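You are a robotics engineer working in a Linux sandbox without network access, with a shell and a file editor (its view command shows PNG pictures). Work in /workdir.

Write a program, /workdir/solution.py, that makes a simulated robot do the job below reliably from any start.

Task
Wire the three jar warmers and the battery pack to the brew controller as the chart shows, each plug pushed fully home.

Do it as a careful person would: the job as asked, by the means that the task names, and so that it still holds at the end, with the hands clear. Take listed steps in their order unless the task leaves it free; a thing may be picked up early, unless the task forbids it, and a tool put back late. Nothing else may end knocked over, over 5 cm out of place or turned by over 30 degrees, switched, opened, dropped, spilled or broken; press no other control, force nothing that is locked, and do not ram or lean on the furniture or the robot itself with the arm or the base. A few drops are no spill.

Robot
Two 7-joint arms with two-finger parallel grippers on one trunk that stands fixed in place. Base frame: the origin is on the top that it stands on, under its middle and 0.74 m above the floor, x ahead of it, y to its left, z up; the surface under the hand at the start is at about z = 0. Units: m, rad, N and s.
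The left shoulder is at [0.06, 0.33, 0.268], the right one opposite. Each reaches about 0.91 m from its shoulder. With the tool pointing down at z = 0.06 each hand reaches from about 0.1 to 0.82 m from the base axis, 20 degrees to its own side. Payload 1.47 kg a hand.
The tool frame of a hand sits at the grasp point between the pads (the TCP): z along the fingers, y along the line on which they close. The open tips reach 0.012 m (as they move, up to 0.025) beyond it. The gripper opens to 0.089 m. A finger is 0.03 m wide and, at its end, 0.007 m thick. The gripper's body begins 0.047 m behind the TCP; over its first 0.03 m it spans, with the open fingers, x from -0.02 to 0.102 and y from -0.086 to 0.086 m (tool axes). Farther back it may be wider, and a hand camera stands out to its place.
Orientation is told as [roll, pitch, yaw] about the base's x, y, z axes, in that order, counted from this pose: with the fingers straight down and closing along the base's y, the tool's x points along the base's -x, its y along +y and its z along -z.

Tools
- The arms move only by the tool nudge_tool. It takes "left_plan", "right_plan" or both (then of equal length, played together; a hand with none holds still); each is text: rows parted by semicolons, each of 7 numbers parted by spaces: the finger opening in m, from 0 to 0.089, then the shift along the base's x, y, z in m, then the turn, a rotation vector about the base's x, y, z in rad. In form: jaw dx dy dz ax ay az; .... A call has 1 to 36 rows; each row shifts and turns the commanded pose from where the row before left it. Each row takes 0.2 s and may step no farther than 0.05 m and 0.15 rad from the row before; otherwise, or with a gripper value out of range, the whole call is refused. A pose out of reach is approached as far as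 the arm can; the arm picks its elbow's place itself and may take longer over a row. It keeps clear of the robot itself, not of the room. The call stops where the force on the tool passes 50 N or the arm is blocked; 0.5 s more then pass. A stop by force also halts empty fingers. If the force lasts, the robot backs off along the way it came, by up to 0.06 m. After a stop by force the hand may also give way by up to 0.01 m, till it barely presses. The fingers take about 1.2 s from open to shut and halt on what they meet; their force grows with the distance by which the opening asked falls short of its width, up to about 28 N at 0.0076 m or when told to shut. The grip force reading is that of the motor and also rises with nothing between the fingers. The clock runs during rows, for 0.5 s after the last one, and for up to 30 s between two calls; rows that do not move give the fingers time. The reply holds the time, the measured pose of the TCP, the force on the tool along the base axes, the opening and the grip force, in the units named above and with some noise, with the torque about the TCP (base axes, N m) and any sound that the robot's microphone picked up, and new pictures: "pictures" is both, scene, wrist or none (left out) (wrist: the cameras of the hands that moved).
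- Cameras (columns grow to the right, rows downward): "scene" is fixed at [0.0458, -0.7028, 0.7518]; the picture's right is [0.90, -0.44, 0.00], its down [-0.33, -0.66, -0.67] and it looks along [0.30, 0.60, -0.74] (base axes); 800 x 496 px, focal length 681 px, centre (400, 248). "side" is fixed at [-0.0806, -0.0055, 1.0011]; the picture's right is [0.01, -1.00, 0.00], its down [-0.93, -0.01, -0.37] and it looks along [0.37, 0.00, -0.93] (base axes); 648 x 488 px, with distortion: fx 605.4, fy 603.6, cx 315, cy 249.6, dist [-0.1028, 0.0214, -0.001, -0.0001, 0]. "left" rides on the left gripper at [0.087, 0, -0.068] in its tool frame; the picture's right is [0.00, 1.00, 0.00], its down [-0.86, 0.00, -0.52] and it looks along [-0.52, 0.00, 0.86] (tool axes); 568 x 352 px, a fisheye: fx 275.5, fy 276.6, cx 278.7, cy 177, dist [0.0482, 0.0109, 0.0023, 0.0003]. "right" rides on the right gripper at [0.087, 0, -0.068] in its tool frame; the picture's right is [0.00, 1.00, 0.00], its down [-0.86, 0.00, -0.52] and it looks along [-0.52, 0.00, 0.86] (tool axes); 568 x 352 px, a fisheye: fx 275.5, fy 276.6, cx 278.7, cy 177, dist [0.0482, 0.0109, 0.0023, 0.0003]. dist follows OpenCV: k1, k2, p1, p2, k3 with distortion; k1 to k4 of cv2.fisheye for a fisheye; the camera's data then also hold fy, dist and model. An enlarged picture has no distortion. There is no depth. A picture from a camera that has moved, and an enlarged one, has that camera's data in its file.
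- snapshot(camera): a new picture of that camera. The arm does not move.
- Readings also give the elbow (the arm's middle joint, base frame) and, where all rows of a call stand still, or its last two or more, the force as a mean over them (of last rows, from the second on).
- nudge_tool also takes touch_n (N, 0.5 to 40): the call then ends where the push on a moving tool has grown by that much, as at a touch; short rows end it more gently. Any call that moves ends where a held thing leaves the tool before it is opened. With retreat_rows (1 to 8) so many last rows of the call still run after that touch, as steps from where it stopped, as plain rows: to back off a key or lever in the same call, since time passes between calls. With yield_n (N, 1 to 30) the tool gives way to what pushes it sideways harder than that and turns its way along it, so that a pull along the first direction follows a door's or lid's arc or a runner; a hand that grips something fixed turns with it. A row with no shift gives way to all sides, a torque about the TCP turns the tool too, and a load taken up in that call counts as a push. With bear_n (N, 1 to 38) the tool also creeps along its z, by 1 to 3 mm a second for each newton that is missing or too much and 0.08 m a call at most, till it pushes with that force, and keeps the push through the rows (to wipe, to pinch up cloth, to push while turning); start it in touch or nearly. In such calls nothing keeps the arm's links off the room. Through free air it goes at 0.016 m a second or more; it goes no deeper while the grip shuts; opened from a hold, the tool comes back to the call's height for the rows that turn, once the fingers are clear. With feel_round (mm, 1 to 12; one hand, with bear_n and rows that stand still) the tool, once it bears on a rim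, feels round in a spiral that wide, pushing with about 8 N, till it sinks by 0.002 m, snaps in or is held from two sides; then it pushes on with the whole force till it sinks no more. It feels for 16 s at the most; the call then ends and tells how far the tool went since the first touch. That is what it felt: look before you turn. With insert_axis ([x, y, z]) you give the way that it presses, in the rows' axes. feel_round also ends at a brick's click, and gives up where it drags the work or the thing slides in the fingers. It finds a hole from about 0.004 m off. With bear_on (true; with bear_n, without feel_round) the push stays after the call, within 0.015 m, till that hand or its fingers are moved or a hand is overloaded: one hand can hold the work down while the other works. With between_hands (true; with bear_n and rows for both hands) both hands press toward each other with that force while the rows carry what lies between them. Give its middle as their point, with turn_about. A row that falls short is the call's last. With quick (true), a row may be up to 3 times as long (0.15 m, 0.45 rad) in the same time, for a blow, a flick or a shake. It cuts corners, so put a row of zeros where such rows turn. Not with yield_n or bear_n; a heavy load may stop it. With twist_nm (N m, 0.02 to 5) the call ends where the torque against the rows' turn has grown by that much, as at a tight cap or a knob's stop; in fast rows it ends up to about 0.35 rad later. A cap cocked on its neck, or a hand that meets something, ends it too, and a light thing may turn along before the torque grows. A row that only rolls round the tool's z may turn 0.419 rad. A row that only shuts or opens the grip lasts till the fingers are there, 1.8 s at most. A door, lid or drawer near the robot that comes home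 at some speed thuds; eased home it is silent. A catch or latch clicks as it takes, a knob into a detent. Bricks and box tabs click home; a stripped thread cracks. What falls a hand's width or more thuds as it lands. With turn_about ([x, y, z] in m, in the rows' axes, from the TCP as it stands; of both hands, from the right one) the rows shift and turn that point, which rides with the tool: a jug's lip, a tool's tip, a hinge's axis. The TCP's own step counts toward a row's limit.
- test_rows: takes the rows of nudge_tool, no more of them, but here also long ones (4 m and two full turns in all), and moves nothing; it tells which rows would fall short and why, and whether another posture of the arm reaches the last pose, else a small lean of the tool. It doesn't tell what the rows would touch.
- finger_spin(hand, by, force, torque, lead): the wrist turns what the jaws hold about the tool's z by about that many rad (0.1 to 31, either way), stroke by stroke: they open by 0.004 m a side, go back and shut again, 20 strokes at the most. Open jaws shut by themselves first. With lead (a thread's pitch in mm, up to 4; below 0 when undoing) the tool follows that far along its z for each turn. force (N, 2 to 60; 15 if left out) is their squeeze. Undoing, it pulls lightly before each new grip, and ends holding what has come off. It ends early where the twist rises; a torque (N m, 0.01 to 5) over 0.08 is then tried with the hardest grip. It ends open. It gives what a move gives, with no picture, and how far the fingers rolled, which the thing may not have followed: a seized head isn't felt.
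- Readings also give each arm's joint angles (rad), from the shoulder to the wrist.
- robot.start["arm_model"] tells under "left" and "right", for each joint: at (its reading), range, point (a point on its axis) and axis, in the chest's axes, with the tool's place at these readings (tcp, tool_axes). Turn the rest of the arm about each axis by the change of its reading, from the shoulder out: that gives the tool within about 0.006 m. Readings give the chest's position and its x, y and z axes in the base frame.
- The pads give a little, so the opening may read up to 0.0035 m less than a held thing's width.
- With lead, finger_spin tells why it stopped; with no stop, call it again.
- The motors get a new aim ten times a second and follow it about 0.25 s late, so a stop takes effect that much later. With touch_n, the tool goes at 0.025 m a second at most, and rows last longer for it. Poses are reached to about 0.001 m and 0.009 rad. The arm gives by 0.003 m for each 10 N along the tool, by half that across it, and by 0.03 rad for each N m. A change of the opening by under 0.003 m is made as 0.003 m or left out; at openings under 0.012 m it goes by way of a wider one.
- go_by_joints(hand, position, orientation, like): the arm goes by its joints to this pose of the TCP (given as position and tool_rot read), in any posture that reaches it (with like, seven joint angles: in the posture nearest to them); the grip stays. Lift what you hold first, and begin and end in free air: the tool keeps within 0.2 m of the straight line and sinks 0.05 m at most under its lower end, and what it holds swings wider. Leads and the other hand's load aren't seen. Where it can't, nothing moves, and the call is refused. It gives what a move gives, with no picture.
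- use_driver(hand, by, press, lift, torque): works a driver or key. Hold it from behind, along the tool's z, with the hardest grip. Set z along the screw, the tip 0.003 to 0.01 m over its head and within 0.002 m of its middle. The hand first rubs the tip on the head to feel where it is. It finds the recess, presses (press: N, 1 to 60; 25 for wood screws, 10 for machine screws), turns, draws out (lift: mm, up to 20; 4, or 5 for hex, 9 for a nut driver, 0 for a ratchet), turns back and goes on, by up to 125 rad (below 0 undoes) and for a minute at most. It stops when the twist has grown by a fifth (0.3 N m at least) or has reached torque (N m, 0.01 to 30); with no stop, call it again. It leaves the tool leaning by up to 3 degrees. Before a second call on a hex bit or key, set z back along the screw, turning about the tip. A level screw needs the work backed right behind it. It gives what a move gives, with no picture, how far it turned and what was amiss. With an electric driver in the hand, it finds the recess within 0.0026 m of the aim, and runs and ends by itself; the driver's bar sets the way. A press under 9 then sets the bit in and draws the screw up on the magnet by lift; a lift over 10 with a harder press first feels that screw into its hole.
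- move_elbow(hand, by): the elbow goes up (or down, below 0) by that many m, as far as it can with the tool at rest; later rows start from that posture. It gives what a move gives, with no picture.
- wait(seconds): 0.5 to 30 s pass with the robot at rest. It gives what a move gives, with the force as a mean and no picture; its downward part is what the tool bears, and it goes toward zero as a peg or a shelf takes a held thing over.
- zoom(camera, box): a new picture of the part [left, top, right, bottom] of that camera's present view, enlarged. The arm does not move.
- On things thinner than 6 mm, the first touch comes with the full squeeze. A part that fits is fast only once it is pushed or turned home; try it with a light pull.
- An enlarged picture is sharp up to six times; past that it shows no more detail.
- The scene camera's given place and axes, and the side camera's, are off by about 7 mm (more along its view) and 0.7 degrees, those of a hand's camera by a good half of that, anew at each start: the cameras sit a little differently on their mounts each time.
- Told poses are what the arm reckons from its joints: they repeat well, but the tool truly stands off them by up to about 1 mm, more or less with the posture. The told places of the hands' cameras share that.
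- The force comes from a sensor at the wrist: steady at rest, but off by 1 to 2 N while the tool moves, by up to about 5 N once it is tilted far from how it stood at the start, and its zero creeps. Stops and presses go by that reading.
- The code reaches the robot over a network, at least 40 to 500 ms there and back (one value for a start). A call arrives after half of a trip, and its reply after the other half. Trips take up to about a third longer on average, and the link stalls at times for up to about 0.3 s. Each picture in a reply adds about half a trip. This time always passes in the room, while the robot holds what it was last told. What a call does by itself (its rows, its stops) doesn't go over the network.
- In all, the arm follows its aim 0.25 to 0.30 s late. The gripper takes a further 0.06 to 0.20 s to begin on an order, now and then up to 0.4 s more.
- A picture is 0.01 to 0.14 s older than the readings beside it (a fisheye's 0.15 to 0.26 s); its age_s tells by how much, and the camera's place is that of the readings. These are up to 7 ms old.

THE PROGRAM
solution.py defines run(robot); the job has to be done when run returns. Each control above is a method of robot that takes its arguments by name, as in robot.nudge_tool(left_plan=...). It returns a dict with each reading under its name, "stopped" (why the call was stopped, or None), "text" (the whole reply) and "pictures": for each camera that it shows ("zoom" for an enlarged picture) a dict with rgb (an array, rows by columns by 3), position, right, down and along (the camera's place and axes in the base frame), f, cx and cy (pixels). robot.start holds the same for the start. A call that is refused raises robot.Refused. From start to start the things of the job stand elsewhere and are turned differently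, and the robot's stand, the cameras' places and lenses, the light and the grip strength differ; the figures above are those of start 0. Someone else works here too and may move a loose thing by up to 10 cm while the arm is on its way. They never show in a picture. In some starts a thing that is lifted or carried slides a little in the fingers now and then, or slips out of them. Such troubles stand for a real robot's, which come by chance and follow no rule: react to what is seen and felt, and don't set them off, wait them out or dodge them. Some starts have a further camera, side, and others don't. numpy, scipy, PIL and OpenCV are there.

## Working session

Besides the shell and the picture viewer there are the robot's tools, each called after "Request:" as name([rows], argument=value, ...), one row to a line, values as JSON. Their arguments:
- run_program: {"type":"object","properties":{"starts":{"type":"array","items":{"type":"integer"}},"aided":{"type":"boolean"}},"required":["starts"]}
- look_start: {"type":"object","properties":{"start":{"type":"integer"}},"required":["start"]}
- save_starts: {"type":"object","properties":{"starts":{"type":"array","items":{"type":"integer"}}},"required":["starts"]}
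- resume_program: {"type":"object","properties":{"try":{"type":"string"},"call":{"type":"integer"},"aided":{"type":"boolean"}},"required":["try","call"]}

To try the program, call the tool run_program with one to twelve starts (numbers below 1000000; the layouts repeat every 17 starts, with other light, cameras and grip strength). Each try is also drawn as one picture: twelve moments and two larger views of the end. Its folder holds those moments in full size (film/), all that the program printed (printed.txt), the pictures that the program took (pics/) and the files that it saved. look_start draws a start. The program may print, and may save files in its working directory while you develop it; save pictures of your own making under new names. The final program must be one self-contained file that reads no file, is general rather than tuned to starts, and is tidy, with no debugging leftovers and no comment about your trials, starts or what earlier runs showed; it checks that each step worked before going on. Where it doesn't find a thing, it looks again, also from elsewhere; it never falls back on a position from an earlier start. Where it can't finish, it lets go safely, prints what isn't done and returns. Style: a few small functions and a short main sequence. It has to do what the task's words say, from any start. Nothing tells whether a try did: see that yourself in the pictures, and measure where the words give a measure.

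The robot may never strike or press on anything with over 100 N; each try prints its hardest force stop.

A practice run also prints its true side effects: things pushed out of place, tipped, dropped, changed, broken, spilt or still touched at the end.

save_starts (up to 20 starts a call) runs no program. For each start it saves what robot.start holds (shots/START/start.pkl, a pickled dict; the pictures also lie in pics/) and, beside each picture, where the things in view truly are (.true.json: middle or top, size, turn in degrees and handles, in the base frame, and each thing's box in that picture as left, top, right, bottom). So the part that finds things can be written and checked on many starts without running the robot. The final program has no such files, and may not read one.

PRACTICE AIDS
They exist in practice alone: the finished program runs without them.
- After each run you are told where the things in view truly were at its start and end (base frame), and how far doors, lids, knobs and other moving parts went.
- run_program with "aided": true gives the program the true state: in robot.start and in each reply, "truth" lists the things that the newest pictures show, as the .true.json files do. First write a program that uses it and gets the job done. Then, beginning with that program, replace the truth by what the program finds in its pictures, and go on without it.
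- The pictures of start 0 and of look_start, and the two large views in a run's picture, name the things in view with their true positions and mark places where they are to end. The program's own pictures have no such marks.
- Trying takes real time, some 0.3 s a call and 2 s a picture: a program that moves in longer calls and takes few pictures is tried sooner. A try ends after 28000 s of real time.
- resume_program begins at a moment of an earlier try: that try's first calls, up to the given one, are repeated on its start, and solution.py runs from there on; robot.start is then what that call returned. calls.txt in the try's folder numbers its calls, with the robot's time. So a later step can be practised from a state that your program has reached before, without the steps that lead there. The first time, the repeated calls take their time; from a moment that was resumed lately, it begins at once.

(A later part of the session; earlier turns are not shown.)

Request:
run_program(starts=[173,174,175,176,177,178,179,180,181,182,183,184])

```text
start 173: the program ran to its end; ended at 1995 s after 907 calls; force stops 0; side effects: none; picture: runs/045_start173/film.png
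truly, at the start (base frame, m): red lead middle [0.08, 0.17, 0.003]; red plug middle [0.098, 0.072, 0.007], turned -158.0 degrees; red plug middle [0.135, 0.087, 0.007], turned -158.0 degrees; red lead middle [0.351, -0.366, 0.003]; red plug middle [0.331, -0.269, 0.007], turned -180.0 degrees; red plug middle [0.371, -0.269, 0.007], turned -180.0 degrees; red lead middle [0.34, 0.276, 0.003]; red plug middle [0.318, 0.179, 0.007], turned 179.0 degrees; red plug middle [0.358, 0.179, 0.007], turned 179.0 degrees; blue lead middle [0.49, -0.386, 0.003]; blue plug middle [0.423, -0.309, 0.007], turned -151.0 degrees; blue plug middle [0.458, -0.289, 0.007], turned -151.0 degrees; blue lead middle [0.25, 0.298, 0.003]; blue plug middle [0.242, 0.197, 0.007], turned -173.0 degrees; blue plug middle [0.282, 0.202, 0.007], turned -173.0 degrees; blue lead middle [0.409, 0.266, 0.003]
truly, at the end (base frame, m): red lead middle [0.292, 0.015, 0.109]; red plug middle [0.315, 0.09, 0.042], turned 0.0 degrees; red plug middle [0.219, 0.022, 0.046], turned 75.0 degrees; red lead middle [0.304, -0.05, 0.094]; red plug middle [0.315, -0.145, 0.042], turned 0.0 degrees; red plug middle [0.219, -0.01, 0.046], turned -116.0 degrees; red lead middle [0.312, 0.025, 0.058]; red plug middle [0.22, 0.054, 0.046], turned -11.0 degrees; red plug middle [0.315, -0.028, 0.042], turned 90.0 degrees; blue lead middle [0.289, -0.044, 0.116]; blue plug middle [0.315, 0.046, 0.04], turned -86.0 degrees; blue plug middle [0.219, -0.08, 0.044], turned -1.0 degrees; blue lead middle [0.285, -0.084, 0.123]; blue plug middle [0.219, -0.048, 0.044], turned 5.0 degrees; blue plug middle [0.315, -0.072, 0.04], turned 92.0 degrees; blue lead middle [0.288, -0.113, 0.107]
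The red lead 1 is in at both ends.
The blue lead 1 is in at both ends.
The red lead 3 is in at both ends.
The blue lead 3 is in at both ends.
The blue lead 2 is in at both ends.
The red lead 2 is in at both ends.
The power lead is in at both ends.
All seven leads are plugged in.

start 174: the program ran to its end; ended at 2064 s after 863 calls; force stops 0; side effects: none; picture: runs/045_start174/film.png
truly, at the start (base frame, m): red lead middle [0.116, 0.128, 0.003]; red plug middle [0.079, 0.036, 0.007], turned 171.0 degrees; red plug middle [0.119, 0.029, 0.007], turned 170.0 degrees; red lead middle [0.351, -0.366, 0.003]; red plug middle [0.331, -0.269, 0.007], turned -180.0 degrees; red plug middle [0.371, -0.269, 0.007], turned -180.0 degrees; red lead middle [0.338, 0.266, 0.003]; red plug middle [0.318, 0.169, 0.007], turned -180.0 degrees; red plug middle [0.358, 0.169, 0.007], turned 180.0 degrees; blue lead middle [0.45, -0.393, 0.003]; blue plug middle [0.411, -0.299, 0.007], turned -169.0 degrees; blue plug middle [0.451, -0.291, 0.007], turned -169.0 degrees; blue lead middle [0.229, 0.245, 0.003]; blue plug middle [0.197, 0.148, 0.007], turned 173.0 degrees; blue plug middle [0.237, 0.143, 0.007], turned 173.0 degrees; blue lead middle [0.404, 0.271, 0.003]
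truly, at the end (base frame, m): red lead middle [0.294, 0.022, 0.127]; red plug middle [0.22, 0.054, 0.046], turned -5.0 degrees; red plug middle [0.315, -0.028, 0.042], turned 91.0 degrees; red lead middle [0.298, 0.036, 0.115]; red plug middle [0.219, 0.021, 0.046], turned -14.0 degrees; red plug middle [0.315, 0.09, 0.042], turned -91.0 degrees; red lead middle [0.284, -0.081, 0.109]; red plug middle [0.22, -0.01, 0.046], turned -32.0 degrees; red plug middle [0.315, -0.146, 0.042], turned 92.0 degrees; blue lead middle [0.284, -0.011, 0.107]; blue plug middle [0.219, -0.08, 0.044], turned 1.0 degrees; blue plug middle [0.315, 0.046, 0.04], turned -91.0 degrees; blue lead middle [0.292, -0.117, 0.109]; blue plug middle [0.315, -0.19, 0.04], turned 89.0 degrees; blue plug middle [0.219, -0.112, 0.044], turned -11.0 degrees; blue lead middle [0.299, -0.019, 0.086]
The blue lead 1 is in at both ends.
The red lead 3 is in at both ends.
The blue lead 3 is in at both ends.
The blue lead 2 is in at both ends.
The red lead 2 is in at both ends.
The red lead 1 is in at both ends.
The power lead is in at both ends.
All seven leads are plugged in.

start 175: the program ran to its end; ended at 3680 s after 1828 calls; force stops 0; side effects: none; picture: runs/045_start175/film.png
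truly, at the start (base frame, m): red lead middle [0.202, 0.25, 0.003]; red plug middle [0.137, 0.173, 0.007], turned 150.0 degrees; red plug middle [0.172, 0.156, 0.007], turned 153.0 degrees; red lead middle [0.404, -0.379, 0.003]; red plug middle [0.381, -0.281, 0.007], turned -176.0 degrees; red plug middle [0.418, -0.281, 0.007], turned -176.0 degrees; red lead middle [0.388, 0.261, 0.003]; red plug middle [0.367, 0.164, 0.007], turned 180.0 degrees; red plug middle [0.407, 0.164, 0.007], turned 180.0 degrees; blue lead middle [0.463, -0.376, 0.003]; blue plug middle [0.459, -0.277, 0.007], turned 172.0 degrees; blue plug middle [0.498, -0.278, 0.007], turned 170.0 degrees; blue lead middle [0.285, 0.253, 0.003]; blue plug middle [0.273, 0.153, 0.007], turned -176.0 degrees; blue plug middle [0.312, 0.155, 0.007], turned -173.0 degrees; blue lead middle [0.459, 0.266, 0.003]
truly, at the end (base frame, m): red lead middle [0.343, 0.018, 0.112]; red plug middle [0.365, 0.09, 0.042], turned 0.0 degrees; red plug middle [0.269, 0.022, 0.046], turned 89.0 degrees; red lead middle [0.354, -0.048, 0.096]; red plug middle [0.365, -0.145, 0.042], turned -1.0 degrees; red plug middle [0.269, -0.01, 0.046], turned -91.0 degrees; red lead middle [0.358, 0.048, 0.077]; red plug middle [0.27, 0.054, 0.046], turned -2.0 degrees; red plug middle [0.365, -0.028, 0.042], turned 92.0 degrees; blue lead middle [0.338, -0.042, 0.119]; blue plug middle [0.365, 0.046, 0.04], turned -86.0 degrees; blue plug middle [0.269, -0.08, 0.044], turned -1.0 degrees; blue lead middle [0.338, -0.078, 0.126]; blue plug middle [0.269, -0.048, 0.044], turned -3.0 degrees; blue plug middle [0.365, -0.072, 0.04], turned 92.0 degrees; blue lead middle [0.339, -0.112, 0.105]
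The red lead 1 is in at both ends.
The blue lead 1 is in at both ends.
The red lead 3 is in at both ends.
The blue lead 3 is in at both ends.
The blue lead 2 is in at both ends.
The red lead 2 is in at both ends.
Setback: a plug would not go home
Setback: the hanging plug is not seen clearly or is turned away
Setback: the hanging plug is not seen clearly or is turned away
Setback: the hanging plug is not seen clearly or is turned away
Setback: the hanging plug is not seen clearly or is turned away
Setback: the lead has to be taken up anew
Setback: the hanging plug is not seen clearly or is turned away
Setback: the hanging plug is not seen clearly or is turned away
Setback: the hanging plug is not seen clearly or is turned away
Setback: the hanging plug is not seen clearly or is turned away
Setback: the hanging plug is not seen clearly or is turned away
Setback: the lead has to be taken up anew
Setback: no white lead was found within reach
Setback: no white lead was found within reach
Setback: no white lead was found within reach
Setback: no white lead was found within reach
Setback: no white lead was found within reach
Setback: no white lead was found within reach
Setback: no white lead was found within reach
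Setback: no white lead was found within reach
one setback followed another
Not done: power lead

start 176: the program ran to its end; ended at 1940 s after 853 calls; force stops 0; side effects: none; picture: runs/045_start176/film.png
truly, at the start (base frame, m): red lead middle [0.201, 0.271, 0.003]; red plug middle [0.177, 0.174, 0.007], turned 178.0 degrees; red plug middle [0.217, 0.173, 0.007], turned 178.0 degrees; red lead middle [0.401, -0.316, 0.003]; red plug middle [0.381, -0.219, 0.007], turned -180.0 degrees; red plug middle [0.421, -0.219, 0.007], turned -180.0 degrees; red lead middle [0.388, 0.316, 0.003]; red plug middle [0.368, 0.219, 0.007], turned -180.0 degrees; red plug middle [0.408, 0.219, 0.007], turned 180.0 degrees; blue lead middle [0.479, -0.344, 0.003]; blue plug middle [0.478, -0.242, 0.007], turned 169.0 degrees; blue plug middle [0.518, -0.249, 0.007], turned 169.0 degrees; blue lead middle [0.291, 0.343, 0.003]; blue plug middle [0.281, 0.242, 0.007], turned -175.0 degrees; blue plug middle [0.32, 0.246, 0.007], turned -175.0 degrees; blue lead middle [0.459, 0.316, 0.003]
truly, at the end (base frame, m): red lead middle [0.347, 0.003, 0.096]; red plug middle [0.365, -0.096, 0.042], turned 91.0 degrees; red plug middle [0.269, 0.04, 0.046], turned -1.0 degrees; red lead middle [0.339, 0.069, 0.108]; red plug middle [0.365, 0.14, 0.042], turned -90.0 degrees; red plug middle [0.27, 0.072, 0.046], turned 0.0 degrees; red lead middle [0.359, 0.095, 0.09]; red plug middle [0.27, 0.104, 0.046], turned -1.0 degrees; red plug middle [0.365, 0.022, 0.042], turned 92.0 degrees; blue lead middle [0.345, 0.003, 0.104]; blue plug middle [0.365, 0.096, 0.04], turned -85.0 degrees; blue plug middle [0.269, -0.03, 0.044], turned -1.0 degrees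; blue lead middle [0.339, -0.002, 0.131]; blue plug middle [0.269, 0.002, 0.044], turned -1.0 degrees; blue plug middle [0.365, -0.022, 0.04], turned 92.0 degrees; blue lead middle [0.34, -0.061, 0.103]
The red lead 1 is in at both ends.
The blue lead 1 is in at both ends.
The red lead 3 is in at both ends.
The blue lead 3 is in at both ends.
The blue lead 2 is in at both ends.
The red lead 2 is in at both ends.
The power lead is in at both ends.
All seven leads are plugged in.

start 177: the program ran to its end; ended at 2092 s after 858 calls; force stops 0; side effects: none; picture: runs/045_start177/film.png
truly, at the start (base frame, m): red lead middle [0.167, 0.127, 0.004]; red plug middle [0.099, 0.056, 0.007], turned 146.0 degrees; red plug middle [0.132, 0.033, 0.007], turned 146.0 degrees; red lead middle [0.351, -0.366, 0.003]; red plug middle [0.331, -0.269, 0.007], turned -180.0 degrees; red plug middle [0.371, -0.269, 0.007], turned -180.0 degrees; red lead middle [0.337, 0.255, 0.003]; red plug middle [0.318, 0.157, 0.007], turned -179.0 degrees; red plug middle [0.358, 0.158, 0.007], turned -179.0 degrees; blue lead middle [0.451, -0.389, 0.003]; blue plug middle [0.427, -0.29, 0.007], turned -178.0 degrees; blue plug middle [0.467, -0.288, 0.007], turned -178.0 degrees; blue lead middle [0.201, 0.244, 0.003]; blue plug middle [0.178, 0.146, 0.007], turned 178.0 degrees; blue plug middle [0.218, 0.144, 0.007], turned 178.0 degrees; blue lead middle [0.409, 0.266, 0.003]
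truly, at the end (base frame, m): red lead middle [0.294, 0.054, 0.096]; red plug middle [0.315, -0.028, 0.042], turned 91.0 degrees; red plug middle [0.219, 0.054, 0.046], turned -9.0 degrees; red lead middle [0.3, 0.034, 0.111]; red plug middle [0.219, 0.022, 0.046], turned -14.0 degrees; red plug middle [0.315, 0.09, 0.042], turned -91.0 degrees; red lead middle [0.291, -0.076, 0.107]; red plug middle [0.219, -0.01, 0.046], turned -32.0 degrees; red plug middle [0.315, -0.146, 0.042], turned 92.0 degrees; blue lead middle [0.27, -0.005, 0.099]; blue plug middle [0.219, -0.08, 0.044], turned 1.0 degrees; blue plug middle [0.315, 0.046, 0.04], turned -91.0 degrees; blue lead middle [0.291, -0.056, 0.11]; blue plug middle [0.219, -0.048, 0.044], turned 8.0 degrees; blue plug middle [0.315, -0.072, 0.04], turned 94.0 degrees; blue lead middle [0.289, -0.118, 0.116]
The blue lead 1 is in at both ends.
The red lead 3 is in at both ends.
The blue lead 3 is in at both ends.
The blue lead 2 is in at both ends.
The red lead 2 is in at both ends.
The red lead 1 is in at both ends.
The power lead is in at both ends.
All seven leads are plugged in.

start 178: the program crashed; ended at 5337 s after 2602 calls; force stops 0; side effects: white lead6 a is still touched; white lead6 is still touched; picture: runs/045_start178/film.png
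truly, at the start (base frame, m): red lead middle [0.274, 0.256, 0.003]; red plug middle [0.232, 0.166, 0.007], turned 167.0 degrees; red plug middle [0.271, 0.157, 0.007], turned 167.0 degrees; red lead middle [0.455, -0.371, 0.003]; red plug middle [0.432, -0.274, 0.007], turned -178.0 degrees; red plug middle [0.472, -0.273, 0.007], turned -178.0 degrees; red lead middle [0.444, 0.283, 0.003]; red plug middle [0.418, 0.187, 0.007], turned 177.0 degrees; red plug middle [0.458, 0.185, 0.007], turned 177.0 degrees; blue lead middle [0.554, -0.389, 0.003]; blue plug middle [0.529, -0.29, 0.007], turned -177.0 degrees; blue plug middle [0.569, -0.288, 0.007], turned -177.0 degrees; blue lead middle [0.375, 0.279, 0.003]; blue plug middle [0.342, 0.184, 0.007], turned 172.0 degrees; blue plug middle [0.382, 0.178, 0.007], turned 172.0 degrees; blue lead middle [0.509, 0.266, 0.003]
truly, at the end (base frame, m): red lead middle [0.406, 0.018, 0.086]; red plug middle [0.319, 0.055, 0.046], turned -1.0 degrees; red plug middle [0.415, -0.028, 0.042], turned 90.0 degrees; red lead middle [0.39, 0.018, 0.108]; red plug middle [0.415, 0.09, 0.042], turned -90.0 degrees; red plug middle [0.319, 0.022, 0.046], turned -1.0 degrees; red lead middle [0.397, -0.049, 0.098]; red plug middle [0.415, -0.146, 0.042], turned 90.0 degrees; red plug middle [0.319, -0.01, 0.046], turned 0.0 degrees; blue lead middle [0.398, -0.036, 0.106]; blue plug middle [0.415, 0.046, 0.04], turned -91.0 degrees; blue plug middle [0.319, -0.08, 0.044], turned 0.0 degrees; blue lead middle [0.399, -0.02, 0.099]; blue plug middle [0.319, -0.048, 0.044], turned -2.0 degrees; blue plug middle [0.415, -0.072, 0.04], turned 93.0 degrees; blue lead middle [0.389, -0.11, 0.098]
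n divide
  miss = np.nan_to_num(misses(change)) / scale
  df = [f_eval - f0 for f_eval in f_evals]
Traceback (most recent call last):
  File "solution.py", line 1418, in run
    done = wire_up(room, wires)
  File "solution.py", line 1391, in wire_up
    done |= {persist(10, lay_wire, room, ranking(done))}
             ~~~~~~~^^^^^^^^^^^^^^^^^^^^^^^^^^^^^^^^^^^
  File "solution.py", line 1354, in persist
    return action(*arguments)
  File "solution.py", line 1334, in lay_wire
    see_through(room, steps)
    ~~~~~~~~~~~^^^^^^^^^^^^^
  File "solution.py", line 1319, in see_through
    return connect(room, steps, seated)
  File "solution.py", line 1300, in connect
    get_ready(steps)
    ~~~~~~~~~^^^^^^^
  File "solution.py", line 1257, in get_ready
    catch(lower.hand, lower.quarters)
    ~~~~~^^^^^^^^^^^^^^^^^^^^^^^^^^^^
  File "solution.py", line 1042, in catch
    plug, fit = sight_plug(catcher, turned, aside)
                ~~~~~~~~~~^^^^^^^^^^^^^^^^^^^^^^^^
  File "solution.py", line 1032, in sight_plug
    plug, fit = hanging_plug(views, list(map(changed, views, backs[::-1])), holder.held.colour, near)
                ~~~~~~~~~~~~^^^^^^^^^^^^^^^^^^^^^^^^^^^^^^^^^^^^^^^^^^^^^^^^^^^^^^^^^^^^^^^^^^^^^^^^^
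  File "solution.py", line 994, in hanging_plug
    return fit_plug(views, shapes, guess, np.array([0.01, 0.01, 0.01, 0.3, 0.3, 10]), (0.003, 0.0012, 0.0005),
  File "solution.py", line 604, in fit_plug
    result = least_squares(residuals, change, x_scale=[0.001] * 3 + [0.06] * 3, args=(scale,), max_nfev=25)
ValueError: Residuals are not finite in the initial point.

start 179: the program ran to its end; ended at 2121 s after 1025 calls; force stops 0; side effects: none; picture: runs/045_start179/film.png
truly, at the start (base frame, m): red lead middle [0.104, 0.169, 0.003]; red plug middle [0.052, 0.084, 0.007], turned 161.0 degrees; red plug middle [0.09, 0.07, 0.007], turned 161.0 degrees; red lead middle [0.351, -0.366, 0.003]; red plug middle [0.331, -0.269, 0.007], turned -180.0 degrees; red plug middle [0.371, -0.269, 0.007], turned -180.0 degrees; red lead middle [0.343, 0.263, 0.003]; red plug middle [0.317, 0.167, 0.007], turned 177.0 degrees; red plug middle [0.356, 0.164, 0.007], turned 176.0 degrees; blue lead middle [0.423, -0.366, 0.003]; blue plug middle [0.403, -0.266, 0.007], turned -180.0 degrees; blue plug middle [0.443, -0.266, 0.007], turned -180.0 degrees; blue lead middle [0.193, 0.247, 0.003]; blue plug middle [0.21, 0.147, 0.007], turned -159.0 degrees; blue plug middle [0.247, 0.161, 0.007], turned -159.0 degrees; blue lead middle [0.428, 0.263, 0.003]
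truly, at the end (base frame, m): red lead middle [0.322, 0.306, 0.005]; red plug middle [0.332, 0.206, 0.007], turned -163.0 degrees; red plug middle [0.336, 0.218, 0.02], turned 172.0 degrees; red lead middle [0.293, 0.041, 0.125]; red plug middle [0.219, 0.022, 0.046], turned -15.0 degrees; red plug middle [0.315, 0.09, 0.042], turned -90.0 degrees; red lead middle [0.274, -0.087, 0.117]; red plug middle [0.219, -0.01, 0.046], turned -30.0 degrees; red plug middle [0.315, -0.146, 0.042], turned 92.0 degrees; blue lead middle [0.294, -0.041, 0.115]; blue plug middle [0.315, 0.046, 0.04], turned -90.0 degrees; blue plug middle [0.219, -0.08, 0.044], turned 0.0 degrees; blue lead middle [0.287, -0.121, 0.119]; blue plug middle [0.315, -0.19, 0.04], turned 89.0 degrees; blue plug middle [0.219, -0.112, 0.044], turned -10.0 degrees; blue lead middle [0.291, -0.041, 0.127]
The blue lead 1 is in at both ends.
The red lead 3 is in at both ends.
The blue lead 3 is in at both ends.
The blue lead 2 is in at both ends.
The red lead 2 is in at both ends.
Setback: a lead lay close to the shoulder and was moved out
Setback: no red lead was found within reach
The power lead is in at both ends.
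Setback: no red lead was found within reach
Setback: no red lead was found within reach
Setback: no red lead was found within reach
Setback: no red lead was found within reach
Setback: the lead has moved
Setback: no red lead was found within reach
Setback: no red lead was found within reach
Setback: the lead has moved
Setback: no red lead was found within reach
Setback: the lead has moved
one setback followed another
Not done: red lead 1

start 180: the program ran to its end; ended at 2054 s after 862 calls; force stops 0; side effects: none; picture: runs/045_start180/film.png
truly, at the start (base frame, m): red lead middle [0.168, 0.178, 0.003]; red plug middle [0.151, 0.08, 0.007], turned -178.0 degrees; red plug middle [0.191, 0.081, 0.007], turned -178.0 degrees; red lead middle [0.4, -0.366, 0.003]; red plug middle [0.381, -0.269, 0.007], turned -180.0 degrees; red plug middle [0.421, -0.269, 0.007], turned 180.0 degrees; red lead middle [0.389, 0.266, 0.003]; red plug middle [0.368, 0.169, 0.007], turned -180.0 degrees; red plug middle [0.408, 0.169, 0.007], turned 180.0 degrees; blue lead middle [0.476, -0.389, 0.003]; blue plug middle [0.46, -0.288, 0.007], turned 178.0 degrees; blue plug middle [0.5, -0.289, 0.007], turned 178.0 degrees; blue lead middle [0.256, 0.254, 0.003]; blue plug middle [0.208, 0.164, 0.007], turned 163.0 degrees; blue plug middle [0.246, 0.153, 0.007], turned 163.0 degrees; blue lead middle [0.459, 0.266, 0.003]
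truly, at the end (base frame, m): red lead middle [0.346, -0.047, 0.096]; red plug middle [0.365, -0.146, 0.042], turned 90.0 degrees; red plug middle [0.269, -0.01, 0.046], turned -1.0 degrees; red lead middle [0.336, 0.018, 0.11]; red plug middle [0.365, 0.09, 0.042], turned -90.0 degrees; red plug middle [0.269, 0.022, 0.046], turned 0.0 degrees; red lead middle [0.36, 0.045, 0.091]; red plug middle [0.27, 0.054, 0.046], turned -2.0 degrees; red plug middle [0.365, -0.028, 0.042], turned 92.0 degrees; blue lead middle [0.34, -0.045, 0.112]; blue plug middle [0.365, 0.046, 0.04], turned -85.0 degrees; blue plug middle [0.269, -0.08, 0.044], turned -1.0 degrees; blue lead middle [0.33, -0.09, 0.119]; blue plug middle [0.269, -0.048, 0.044], turned -3.0 degrees; blue plug middle [0.365, -0.072, 0.04], turned 93.0 degrees; blue lead middle [0.339, -0.116, 0.112]
The red lead 1 is in at both ends.
The blue lead 1 is in at both ends.
The red lead 3 is in at both ends.
The blue lead 3 is in at both ends.
The blue lead 2 is in at both ends.
The red lead 2 is in at both ends.
The power lead is in at both ends.
All seven leads are plugged in.

start 181: the program ran to its end; ended at 2194 s after 1022 calls; force stops 1, the hardest at 50 N; side effects: none; picture: runs/045_start181/film.png
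truly, at the start (base frame, m): red lead middle [0.305, 0.248, 0.014]; red plug middle [0.261, 0.16, 0.007], turned -119.0 degrees; red plug middle [0.291, 0.153, 0.007], turned 84.0 degrees; red lead middle [0.447, -0.401, 0.003]; red plug middle [0.431, -0.302, 0.007], turned 179.0 degrees; red plug middle [0.47, -0.305, 0.007], turned 176.0 degrees; red lead middle [0.439, 0.216, 0.003]; red plug middle [0.418, 0.119, 0.007], turned -180.0 degrees; red plug middle [0.458, 0.119, 0.007], turned 180.0 degrees; blue lead middle [0.522, -0.439, 0.003]; blue plug middle [0.519, -0.337, 0.007], turned 172.0 degrees; blue plug middle [0.554, -0.343, 0.007], turned 173.0 degrees; blue lead middle [0.367, 0.216, 0.003]; blue plug middle [0.347, 0.117, 0.007], turned 180.0 degrees; blue plug middle [0.387, 0.117, 0.007], turned -180.0 degrees; blue lead middle [0.509, 0.216, 0.003]
truly, at the end (base frame, m): red lead middle [0.393, -0.014, 0.118]; red plug middle [0.319, -0.028, 0.046], turned 0.0 degrees; red plug middle [0.415, 0.04, 0.042], turned 89.0 degrees; red lead middle [0.402, -0.1, 0.105]; red plug middle [0.415, -0.195, 0.042], turned 0.0 degrees; red plug middle [0.319, -0.06, 0.046], turned -91.0 degrees; red lead middle [0.412, -0.026, 0.058]; red plug middle [0.32, 0.004, 0.046], turned 0.0 degrees; red plug middle [0.415, -0.078, 0.042], turned 91.0 degrees; blue lead middle [0.401, -0.086, 0.109]; blue plug middle [0.415, -0.004, 0.04], turned -90.0 degrees; blue plug middle [0.319, -0.13, 0.044], turned 0.0 degrees; blue lead middle [0.398, -0.075, 0.106]; blue plug middle [0.319, -0.098, 0.044], turned -2.0 degrees; blue plug middle [0.415, -0.122, 0.04], turned 92.0 degrees; blue lead middle [0.391, -0.163, 0.105]
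The red lead 1 is in at both ends.
The blue lead 1 is in at both ends.
The red lead 3 is in at both ends.
The blue lead 3 is in at both ends.
The blue lead 2 is in at both ends.
The red lead 2 is in at both ends.
The power lead is in at both ends.
All seven leads are plugged in.

start 182: the program ran to its end; ended at 2114 s after 886 calls; force stops 0; side effects: none; picture: runs/045_start182/film.png
truly, at the start (base frame, m): red lead middle [0.214, 0.222, 0.003]; red plug middle [0.243, 0.127, 0.007], turned -152.0 degrees; red plug middle [0.278, 0.146, 0.007], turned -152.0 degrees; red lead middle [0.447, -0.378, 0.003]; red plug middle [0.43, -0.28, 0.007], turned 179.0 degrees; red plug middle [0.47, -0.281, 0.007], turned 179.0 degrees; red lead middle [0.444, 0.266, 0.003]; red plug middle [0.417, 0.17, 0.007], turned 176.0 degrees; red plug middle [0.457, 0.167, 0.007], turned 176.0 degrees; blue lead middle [0.546, -0.395, 0.003]; blue plug middle [0.518, -0.296, 0.007], turned -175.0 degrees; blue plug middle [0.558, -0.293, 0.007], turned -175.0 degrees; blue lead middle [0.334, 0.256, 0.003]; blue plug middle [0.318, 0.156, 0.007], turned -178.0 degrees; blue plug middle [0.358, 0.157, 0.007], turned -178.0 degrees; blue lead middle [0.509, 0.266, 0.003]
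truly, at the end (base frame, m): red lead middle [0.411, 0.027, 0.059]; red plug middle [0.32, 0.054, 0.046], turned 0.0 degrees; red plug middle [0.415, -0.028, 0.042], turned 91.0 degrees; red lead middle [0.39, 0.014, 0.104]; red plug middle [0.415, 0.09, 0.042], turned -90.0 degrees; red plug middle [0.319, 0.022, 0.046], turned 0.0 degrees; red lead middle [0.398, -0.048, 0.094]; red plug middle [0.415, -0.146, 0.042], turned 90.0 degrees; red plug middle [0.319, -0.01, 0.046], turned 0.0 degrees; blue lead middle [0.394, -0.048, 0.099]; blue plug middle [0.415, 0.046, 0.04], turned -90.0 degrees; blue plug middle [0.319, -0.08, 0.044], turned 1.0 degrees; blue lead middle [0.398, -0.018, 0.089]; blue plug middle [0.319, -0.048, 0.044], turned -1.0 degrees; blue plug middle [0.415, -0.072, 0.04], turned 93.0 degrees; blue lead middle [0.389, -0.109, 0.096]
The red lead 1 is in at both ends.
The blue lead 1 is in at both ends.
The red lead 3 is in at both ends.
The blue lead 3 is in at both ends.
The blue lead 2 is in at both ends.
The red lead 2 is in at both ends.
The power lead is in at both ends.
All seven leads are plugged in.

start 183: the program ran to its end; ended at 1897 s after 882 calls; force stops 0; side effects: none; picture: runs/045_start183/film.png
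truly, at the start (base frame, m): red lead middle [0.255, 0.254, 0.003]; red plug middle [0.268, 0.155, 0.007], turned -161.0 degrees; red plug middle [0.306, 0.168, 0.007], turned -161.0 degrees; red lead middle [0.45, -0.366, 0.003]; red plug middle [0.431, -0.269, 0.007], turned -180.0 degrees; red plug middle [0.471, -0.269, 0.007], turned 180.0 degrees; red lead middle [0.439, 0.266, 0.003]; red plug middle [0.418, 0.169, 0.007], turned -180.0 degrees; red plug middle [0.458, 0.169, 0.007], turned 180.0 degrees; blue lead middle [0.516, -0.381, 0.003]; blue plug middle [0.503, -0.28, 0.007], turned 176.0 degrees; blue plug middle [0.543, -0.283, 0.007], turned 176.0 degrees; blue lead middle [0.367, 0.266, 0.003]; blue plug middle [0.347, 0.167, 0.007], turned -180.0 degrees; blue plug middle [0.387, 0.167, 0.007], turned 180.0 degrees; blue lead middle [0.509, 0.266, 0.003]
truly, at the end (base frame, m): red lead middle [0.411, 0.027, 0.059]; red plug middle [0.32, 0.054, 0.046], turned 0.0 degrees; red plug middle [0.415, -0.028, 0.042], turned 91.0 degrees; red lead middle [0.389, 0.016, 0.107]; red plug middle [0.415, 0.09, 0.042], turned -90.0 degrees; red plug middle [0.319, 0.022, 0.046], turned 0.0 degrees; red lead middle [0.396, -0.046, 0.093]; red plug middle [0.415, -0.146, 0.042], turned 90.0 degrees; red plug middle [0.319, -0.01, 0.046], turned -1.0 degrees; blue lead middle [0.395, -0.047, 0.101]; blue plug middle [0.415, 0.046, 0.04], turned -91.0 degrees; blue plug middle [0.319, -0.08, 0.044], turned 2.0 degrees; blue lead middle [0.398, -0.018, 0.088]; blue plug middle [0.319, -0.048, 0.044], turned -2.0 degrees; blue plug middle [0.415, -0.072, 0.04], turned 93.0 degrees; blue lead middle [0.392, -0.111, 0.099]
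The red lead 1 is in at both ends.
The blue lead 1 is in at both ends.
The red lead 3 is in at both ends.
The blue lead 3 is in at both ends.
The blue lead 2 is in at both ends.
The red lead 2 is in at both ends.
The power lead is in at both ends.
All seven leads are plugged in.

start 184: the program ran to its end; ended at 2030 s after 883 calls; force stops 0; side effects: none; picture: runs/045_start184/film.png
truly, at the start (base frame, m): red lead middle [0.054, 0.172, 0.003]; red plug middle [0.093, 0.081, 0.007], turned -145.0 degrees; red plug middle [0.126, 0.104, 0.007], turned -145.0 degrees; red lead middle [0.351, -0.466, 0.003]; red plug middle [0.331, -0.369, 0.007], turned -180.0 degrees; red plug middle [0.371, -0.369, 0.007], turned -180.0 degrees; red lead middle [0.345, 0.159, 0.003]; red plug middle [0.32, 0.063, 0.007], turned 177.0 degrees; red plug middle [0.359, 0.061, 0.007], turned 177.0 degrees; blue lead middle [0.479, -0.484, 0.003]; blue plug middle [0.437, -0.391, 0.007], turned -167.0 degrees; blue plug middle [0.476, -0.382, 0.007], turned -167.0 degrees; blue lead middle [0.225, 0.182, 0.003]; blue plug middle [0.242, 0.082, 0.007], turned -159.0 degrees; blue plug middle [0.28, 0.096, 0.007], turned -159.0 degrees; blue lead middle [0.398, 0.226, 0.003]
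truly, at the end (base frame, m): red lead middle [0.293, -0.075, 0.118]; red plug middle [0.315, -0.01, 0.042], turned 1.0 degrees; red plug middle [0.219, -0.078, 0.046], turned 90.0 degrees; red lead middle [0.299, -0.16, 0.118]; red plug middle [0.315, -0.245, 0.042], turned -10.0 degrees; red plug middle [0.22, -0.11, 0.046], turned -100.0 degrees; red lead middle [0.306, -0.06, 0.096]; red plug middle [0.219, -0.046, 0.046], turned 10.0 degrees; red plug middle [0.315, -0.128, 0.042], turned 92.0 degrees; blue lead middle [0.268, -0.106, 0.099]; blue plug middle [0.219, -0.18, 0.044], turned -7.0 degrees; blue plug middle [0.315, -0.054, 0.04], turned -91.0 degrees; blue lead middle [0.299, -0.158, 0.11]; blue plug middle [0.219, -0.148, 0.044], turned -22.0 degrees; blue plug middle [0.315, -0.172, 0.04], turned 93.0 degrees; blue lead middle [0.301, -0.217, 0.111]
The power lead is in at both ends.
The blue lead 3 is in at both ends.
The blue lead 1 is in at both ends.
The blue lead 2 is in at both ends.
The red lead 1 is in at both ends.
The red lead 3 is in at both ends.
The red lead 2 is in at both ends.
All seven leads are plugged in.
```

```bash
cd /workdir; grep -v "^ \|^/nix\|Traceback" runs/045_start178/printed.txt | head -60; head -c 600 runs/045_start175/calls.txt; cat dev/t50.py; cat dev/t49.py
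```

```text
The red lead 1 is in at both ends.
The blue lead 1 is in at both ends.
The red lead 3 is in at both ends.
The blue lead 3 is in at both ends.
The blue lead 2 is in at both ends.
The red lead 2 is in at both ends.
Setback: a plug would not go home
Setback: the hanging plug is not seen clearly or is turned away
Setback: the hanging plug is not seen clearly or is turned away
Setback: the hanging plug is not seen clearly or is turned away
Setback: the hanging plug is not seen clearly or is turned away
Setback: the lead has to be taken up anew
Setback: the lead has moved
Setback: the hanging plug is not seen clearly or is turned away
Setback: the hanging plug is not seen clearly or is turned away
Setback: the hanging plug is not seen clearly or is turned away
Setback: the hanging plug is not seen clearly or is turned away
Setback: the hanging plug is not seen clearly or is turned away
Setback: the lead has to be taken up anew
Setback: the hanging plug is not seen clearly or is turned away
Setback: the hanging plug is not seen clearly or is turned away
Setback: the hanging plug is not seen clearly or is turned away
Setback: the hanging plug is not seen clearly or is turned away
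Setback: the hanging plug is not seen clearly or is turned away
Setback: the lead has to be taken up anew
Setback: the left hand missed a white plug
Setback: the lead has moved
Setback: the hanging plug is not seen clearly or is turned away
Setback: the hanging plug is not seen clearly or is turned away
Setback: the hanging plug is not seen clearly or is turned away
Setback: the hanging plug is not seen clearly or is turned away
Setback: the hanging plug is not seen clearly or is turned away
Setback: the lead has to be taken up anew
Setback: the hanging plug is not seen clearly or is turned away
Setback: the hanging plug is not seen clearly or is turned away
solution.py:597: RuntimeWarning: overflow encountered in divide
ValueError: Residuals are not finite in the initial point.
1 1.4 s nudge_tool
2 3.4 s go_by_joints
3 5.8 s go_by_joints
4 11.4 s nudge_tool
5 11.5 s zoom
6 11.6 s zoom
7 19.3 s nudge_tool
8 19.3 s zoom
9 19.4 s zoom
10 21.7 s nudge_tool
11 21.8 s zoom
12 21.9 s zoom
13 24.3 s nudge_tool
14 24.4 s zoom
15 24.5 s zoom
16 31.8 s nudge_tool
17 31.8 s zoom
18 31.9 s zoom
19 33.8 s nudge_tool
20 33.8 s zoom
21 34.0 s zoom
22 39.8 s go_by_joints
23 42.4 s nudge_tool
24 42.4 s zoom
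25 46.1 s go_by_joints
26 48.9 s nudge_tool
27 48.9 s zoom
28 49.4 s zoom
29 51.9 s nudge_tool
30 52.0 s test_rows
31 54.6 s nudge_tool
32 54.6 s zoom
33 56.4 s nudge_tool
34 58.0 # offline: survey + hanging fits of a tidy run.  python t50.py RUN COLOUR firstcall lastcall
import sys,glob,json,os,pickle
from off import *
from t49 import zs
def load(run):
    calls=[int(l.split()[0]) for l in open(f'/workdir/runs/{run}/calls.txt') if 'zoom' in l]
    F=dict(zip(calls,zs(run))); p=f'/workdir/runs/{run}/survey.pkl'
    if not os.path.exists(p):
        views=[View(pic(F[c])) for c in calls[:12]]; owners=np.arange(12)%2
        mounts=fit_mounts(views,owners); gains=[balance(views[k::2]) for k in (0,1)]
        ds=find_devices([View(v.picture,mounts[k],gains[k]) for v,k in zip(views,owners)])
        pickle.dump(dict(mounts=list(mounts),gains=gains,devices=[(d.origin,d.facing,d.sockets) for d in ds]),open(p,'wb'))
    return F,pickle.load(open(p,'rb'))
if __name__=='__main__':
    run,colour,a,b=sys.argv[1],sys.argv[2],int(sys.argv[3]),int(sys.argv[4])
    F,S=load(run); cs=[c for c in F if a<=c<=b]; n=3 if colour=='white' else 2; ims=[]
    for i in range(0,len(cs)-2*n+1,2*n):
        g=cs[i:i+2*n]; P=[pic(F[c]) for c in g]; k=0 if P[0]['position'][1]>0 else 1
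        V=[View(p,S['mounts'][k],S['gains'][k]) for p in P]; backs,views=V[:n],V[n:]
        shapes=list(map(changed,views,backs[::-1])); plug,fit=hanging_plug(views,shapes,colour,HANG+UP*0.014)
        side=1-2*k; grips=[plugging_grip(colour,q) for q in range(4) if colour!='white' or q%2==0]
        held=min(grips,key=lambda o:abs(pose_for(o,plug)[1][2]-0.35*side)); pos,ang=pose_for(held,plug)
        print(g[-1],'LR'[k],'fit %.2f'%fit,plug.front,'tilt',np.degrees(np.arccos(-plug.axes[2,2])).round(),'pose',pos,ang)
        for v in views:
            im=np.clip(v.rgb,0,255).astype(np.uint8).copy(); at,ins=plug.outline(v,colour=='white')
            for p in at[np.isfinite(ins)]: cv2.circle(im,tuple(np.round(p).astype(int).tolist()),1,(0,255,0),-1)
            c=np.clip(np.round(v.pixels(plug.along(-0.02))).astype(int),110,im.shape[0]-110); im=im[c[1]-110:c[1]+110,c[0]-110:c[0]+110].copy()
            cv2.putText(im,str(g[-1]),(4,18),0,0.6,(255,255,0),2); ims.append(im[...,::-1])
    while len(ims)%6: ims.append(ims[0]*0)
    cv2.imwrite('/workdir/dev/v/m.jpg',np.vstack([np.hstack(ims[i:i+6]) for i in range(0,len(ims),6)]),[1,92])
# final views of tidy runs (no log): crop round the devices from the last four zooms
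import sys,glob,json
from off import *
def zs(run): return sorted(glob.glob(f'/workdir/runs/{run}/pics/*_zoom.png'),key=lambda f:int(f.split('/')[-1].split('_')[0]))
if __name__=='__main__':
    k=int(sys.argv[1]); ims=[]
    for run in sys.argv[2:]:
        im=cv2.imread(zs(run)[k]); im=cv2.resize(im,(420,420),interpolation=cv2.INTER_AREA)
        cv2.putText(im,run[-3:],(4,18),0,0.6,(0,255,255),2); ims.append(im)
    cv2.imwrite('/workdir/dev/v/m.jpg',np.vstack([np.hstack(ims[i:i+4]) for i in range(0,len(ims),4)]),[1,92])
```

```bash
cd /workdir; sed -n 40,125p src/e_plugs.py; cat src/h_pick.py
```

```text
        for size, middle, inset in ((BODY[self.colour], -0.5, ROUNDING), (BLADE, 0.5, 0.001))[:1 + with_blade]:
            local = EDGES * (np.array(size) / 2 - inset) + UP * size[2] * middle
            sight = (view.origin - self.front) @ self.axes - local
            rim = ((sight * EDGES > 0) & (abs(EDGES) == 1)).sum(1) == 1
            aside = abs((local * unit(np.cross(sight, UP))).sum(1))
            if size is BLADE:
                rim &= EDGES[:, 2] > 0.7
            else:
                rim &= (EDGES[:, 2] > -1) | (aside > 0.0035)
                rim &= (EDGES[:, 2] < 1) | (aside > (0.006 if self.colour == "white" else 0.0025))
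            found.append((view.pixels(self.front + local @ self.axes.T), np.where(rim, inset, np.nan)))
        return [np.concatenate(part) for part in zip(*found)]


def disc(size):
    return cv2.getStructuringElement(cv2.MORPH_ELLIPSE, (size, size))


def edge_distance(view, shape):
    """For each pixel, how far it lies outside the parts where shape is above 0, as an angle."""
    mask = np.uint8(cv2.resize(shape, None, fx=2, fy=2) > 0)
    outside, inside = (cv2.distanceTransform(m, cv2.DIST_L2, 5) for m in (1 - mask, mask))
    return cv2.resize(outside - inside + mask - 0.5, shape.shape[::-1], interpolation=cv2.INTER_AREA) / 2 / view.focal[0]


def fit_plug(views, shapes, guess, doubt, scales, rolls=(0,)):
    """The plug pose whose outline fits the shapes in the views, and the share of the outline that does.

    doubt tells how far the guess may be off along and about each of its axes; the fit is refined through scales."""
    fields = [edge_distance(view, shape) * np.linalg.norm(guess.front - view.origin) for view, shape in zip(views, shapes)]

    def misses(change):
        found = []
        for view, field in zip(views, fields):
            at, inset = guess.moved(change).outline(view, guess.colour == "white" and len(views) > 1)
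            found.append(map_coordinates(field, at.T[::-1], float, order=1, mode="nearest") + inset)
        return np.concatenate(found)

    def residuals(change, scale):
        miss = np.nan_to_num(misses(change)) / scale
        return np.append(np.sign(miss) * np.sqrt(np.log1p(miss ** 2)), change / doubt)

    fits = []
    for roll in rolls:
        change = np.array([0, 0, 0, 0, 0, roll], float)
        for scale in scales:
            result = least_squares(residuals, change, x_scale=[0.001] * 3 + [0.06] * 3, args=(scale,), max_nfev=25)
            change = result.x
        fits.append((result.cost, tuple(change)))
    change = np.array(min(fits)[1])
    miss = misses(change)
    return guess.moved(change), np.mean(abs(miss[np.isfinite(miss)]) < scales[-1] + 0.0004)


def lying_plugs(view, colour, devices):
    """The plugs of a colour that lie on the table, each with whether its lead lies uncovered."""
    patch = Patch(np.array([0.33, view.origin[1], 0.007]), 0, 0.72, 0.7, 0.001)
    rgb, seen = view.sample(patch.points), unhidden(view, patch.points)
    for device in devices:
        lifted = patch.points + (view.origin - patch.points) * (device.origin[2] - 0.007) / (view.origin[2] - 0.007)
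        seen &= device.outside(lifted, device.face.boxes[0]) > 2
    mask, wood = np.uint8((coloured(rgb, colour) > 0) & seen), coloured(rgb, "wood") > 0
    leads = cv2.connectedComponents(mask)[1]
    count, blobs = cv2.connectedComponents(cv2.morphologyEx(mask, cv2.MORPH_OPEN, disc(9)))
    found = []
    for k in range(1, count):
        blob = np.uint8(blobs == k)
        middle, size, angle = cv2.minAreaRect(cv2.findNonZero(blob))
        around = cv2.dilate(blob, disc(19)) > cv2.dilate(blob, disc(5))
        if not (9 < min(size) < 28 and 21 < max(size) < 55 and wood[around].mean() > 0.45):
            continue
        middle, way = patch.place(middle), heading(-np.radians(angle) - np.pi / 2 * (size[0] > size[1]))
        lead = leads[blob > 0][0]
        offsets = patch.points[leads == lead] - middle
        cable = offsets[(np.linalg.norm(offsets, axis=1) < 0.05) & (abs(offsets @ np.cross(UP, way)) < 0.012)] @ way
        cable = cable[abs(cable) > 0.022]
        way *= -np.sign(cable.sum() or 1)
        front = middle * [1, 1, 0] + way * 0.013 + UP * BODY[colour][1] / 2
        guess = Plug(colour, front, np.column_stack([np.cross(UP, way), UP, way]))
        plug, fit = fit_plug([view], [coloured(view.rgb, colour)], guess, ON_TABLE, (0.003, 0.0018))
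        if fit > 0.85 and len(cable) > 10:
            found.append((plug, lead))
    return [(plug, sum(other == lead for _, other in found) == 2) for plug, lead in found]


# ---------------------------------------------------------------- picking a lead up

def pick_pose(hand, plug, tilt):
    """The pose for gripping a lying plug with the hand tilted back over its cord, and the plug in that grip."""
    held = grip(plug.colour, np.pi / 2 - tilt, np.zeros(3))
    held.front = TIP * UP + held.axes @ [0, plug.front[2] - 0.0015 - TIP[0] * abs(np.sin(tilt)), 0.015 * (1 - tilt)]
    position, angles = pose_for(held, plug)
    stop = np.arctan2(*wrist(hand, (position, angles))[1::-1])
    angles[2] = hand.side * (stop + (hand.side * angles[2] - stop) % (2 * np.pi))
    return (position, angles), held


def finger_room(view, plug):
    """The share of bare table where the fingers come down beside a lying plug."""
    half = BODY[plug.colour][0] / 2
    across, back = np.meshgrid(np.outer([1, -1], np.linspace(0.005, 0.018, 12) + half), np.linspace(-0.036, 0, 24))
    points = plug.front + across[..., None] * plug.axes[:, 0] + back[..., None] * plug.axes[:, 2]
    return np.mean(coloured(view.sample(points), "wood") > 0)


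def bend(plug, lying):
    """The side of a lying plug on which the other leg of its lead lies: 1 left, -1 right, 0 unknown.

    The cord keeps this bend: taken up by this plug and plugged in, it stands in a loop that leans to the same side.
    Only a lead that lies at ease, with its legs side by side and 0.04 m apart, shows its bend."""
    offsets = [(other.front - plug.front) @ plug.axes for other, _ in lying if other.axes[:, 2] @ plug.axes[:, 2] > 0.98]
    return np.sign(sum(np.sign(left) for left, _, ahead in offsets if abs(abs(left) - 0.04) < 0.006 and abs(ahead) < 0.01))


def pick_options(room, hand, colour, leaning):
    """The ways for a hand to take a lead that it sees: (merit, hand, plug, tilt). Ways tried before count less."""
    view, posts, options = hand.look(), room.posts + case_posts(room.devices), []
    lying = lying_plugs(view, colour, room.devices)
    for plug, uncovered in lying:
        appeal = uncovered + 3 * finger_room(view, plug) + 2 * (bend(plug, lying) == leaning)
        for tilt in (0.75, 0.6, 0.45, 0.26, 0.05, -0.15, -0.35):
            pose, _ = pick_pose(hand, plug, tilt)
            gap, stretch = clearance(pose, posts), np.linalg.norm(wrist(hand, pose))
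            tried = sum(1 + (tilt == other) for front, other in room.tried if np.linalg.norm(front - plug.front) < 0.015)
            if gap > 0.002 and stretch < 0.64:
                merit = appeal + min(gap, 0.03) * 30 + min(tilt, 2.25 - 4 * tilt) - 0.7 * tried
                options.append((merit - 25 * max(0.27 - stretch, 0) - abs(stretch - 0.4), hand, plug, tilt))
    return options


def find_lead(room, colour, favoured, leaning):
    """The best way to take a lead of a colour: (hand, plug, tilt). The table is searched from several places."""
    for x, y, z in ((0.31, 0.28, 0.45), (0.2, 0.2, 0.4), (0.45, 0.3, 0.4)):
        eyes = [np.array([x, room.middle + y * hand.side, z]) for hand in room.hands]
        move([(hand, *camera_over(eye, eye * [1, 1, 0], hand.side * np.pi / 2), OPEN) for hand, eye in zip(room.hands, eyes)])
        options = [option for hand in room.hands for option in pick_options(room, hand, colour, leaning)]
        if options:
            return max(options, key=lambda option: option[0] + (option[1] is favoured))[1:]
    raise Trouble(f"no {colour} lead was found within reach")


def pick(room, colour, favoured, leaning):
    """Lift a lead by one plug: if it can be done, with the favoured hand and so that its loop will lean to a given side."""
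    hand, plug, tilt = find_lead(room, colour, favoured, leaning)
    room.tried.append((plug.front, tilt))
    hand.other.go(*waiting(hand.other))
    position, angles = pick_pose(hand, plug, tilt)[0]
    above = position + UP * 0.15, np.array([0, max(tilt, 0), angles[2]])
    cramped = not hand.can_reach(above, (position + UP * 0.07, angles), (position, angles))
    if cramped:
        hand.unfold(above[0] + UP * 0.05, above[1], WRIST_OVER)
    hand.go(*above)
    again = [p for p, _ in lying_plugs(hand.look(plug.front), colour, room.devices)
             if np.linalg.norm(p.front - plug.front) < 0.008]
    if not again:
        raise Trouble("the lead has moved")
    (position, angles), held = pick_pose(hand, again[0], tilt)
    print('PICK', hand.name, colour, position, angles, np.linalg.norm(wrist(hand, (position, angles))).round(3), clearance((position, angles), room.posts).round(3), cramped, (again[0].front-plug.front)*1000)
    angles = hand.angles + wrap(angles - hand.angles)
    hand.go(position + UP * 0.07, angles, BODY[colour][0] + 0.013)
    hand.go(position + UP * 0.016, angles, seconds=1)
    if hand.go(position, angles, seconds=1, touch_n=8)["stopped"]:
        raise Trouble("the fingers met something on the way down")
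    hand.grip(held)
    hand.go(position + UP * 0.08, seconds=1.5)
    hand.go([max(position[0], 0.24), position[1], 0.5 - 0.08 * cramped], seconds=4.2)
    if cramped:
        lay_down(room, hand)
        raise Trouble("a lead lay close to the shoulder and was moved out")


def lay_down(room, hand):
    """Lay the lead that hangs from a hand on the table at that hand's side."""
    spot, angles = room.devices[0].spot(20 - 270 * hand.side, 150) * [1, 1, 0], np.array([0, 0.3, hand.side * np.pi / 2])
    hand.go(spot + [0, 0.08 * hand.side, 0.4], angles, seconds=4.2)
    hand.go(spot + [0, 0.08 * hand.side, 0.25], seconds=2)
    hand.go(spot + UP * 0.06, seconds=3)
    hand.go(spot + UP * 0.035, seconds=1, touch_n=6)
    let_go(hand)
    hand.go(spot + UP * 0.28)
    hand.rest()
```

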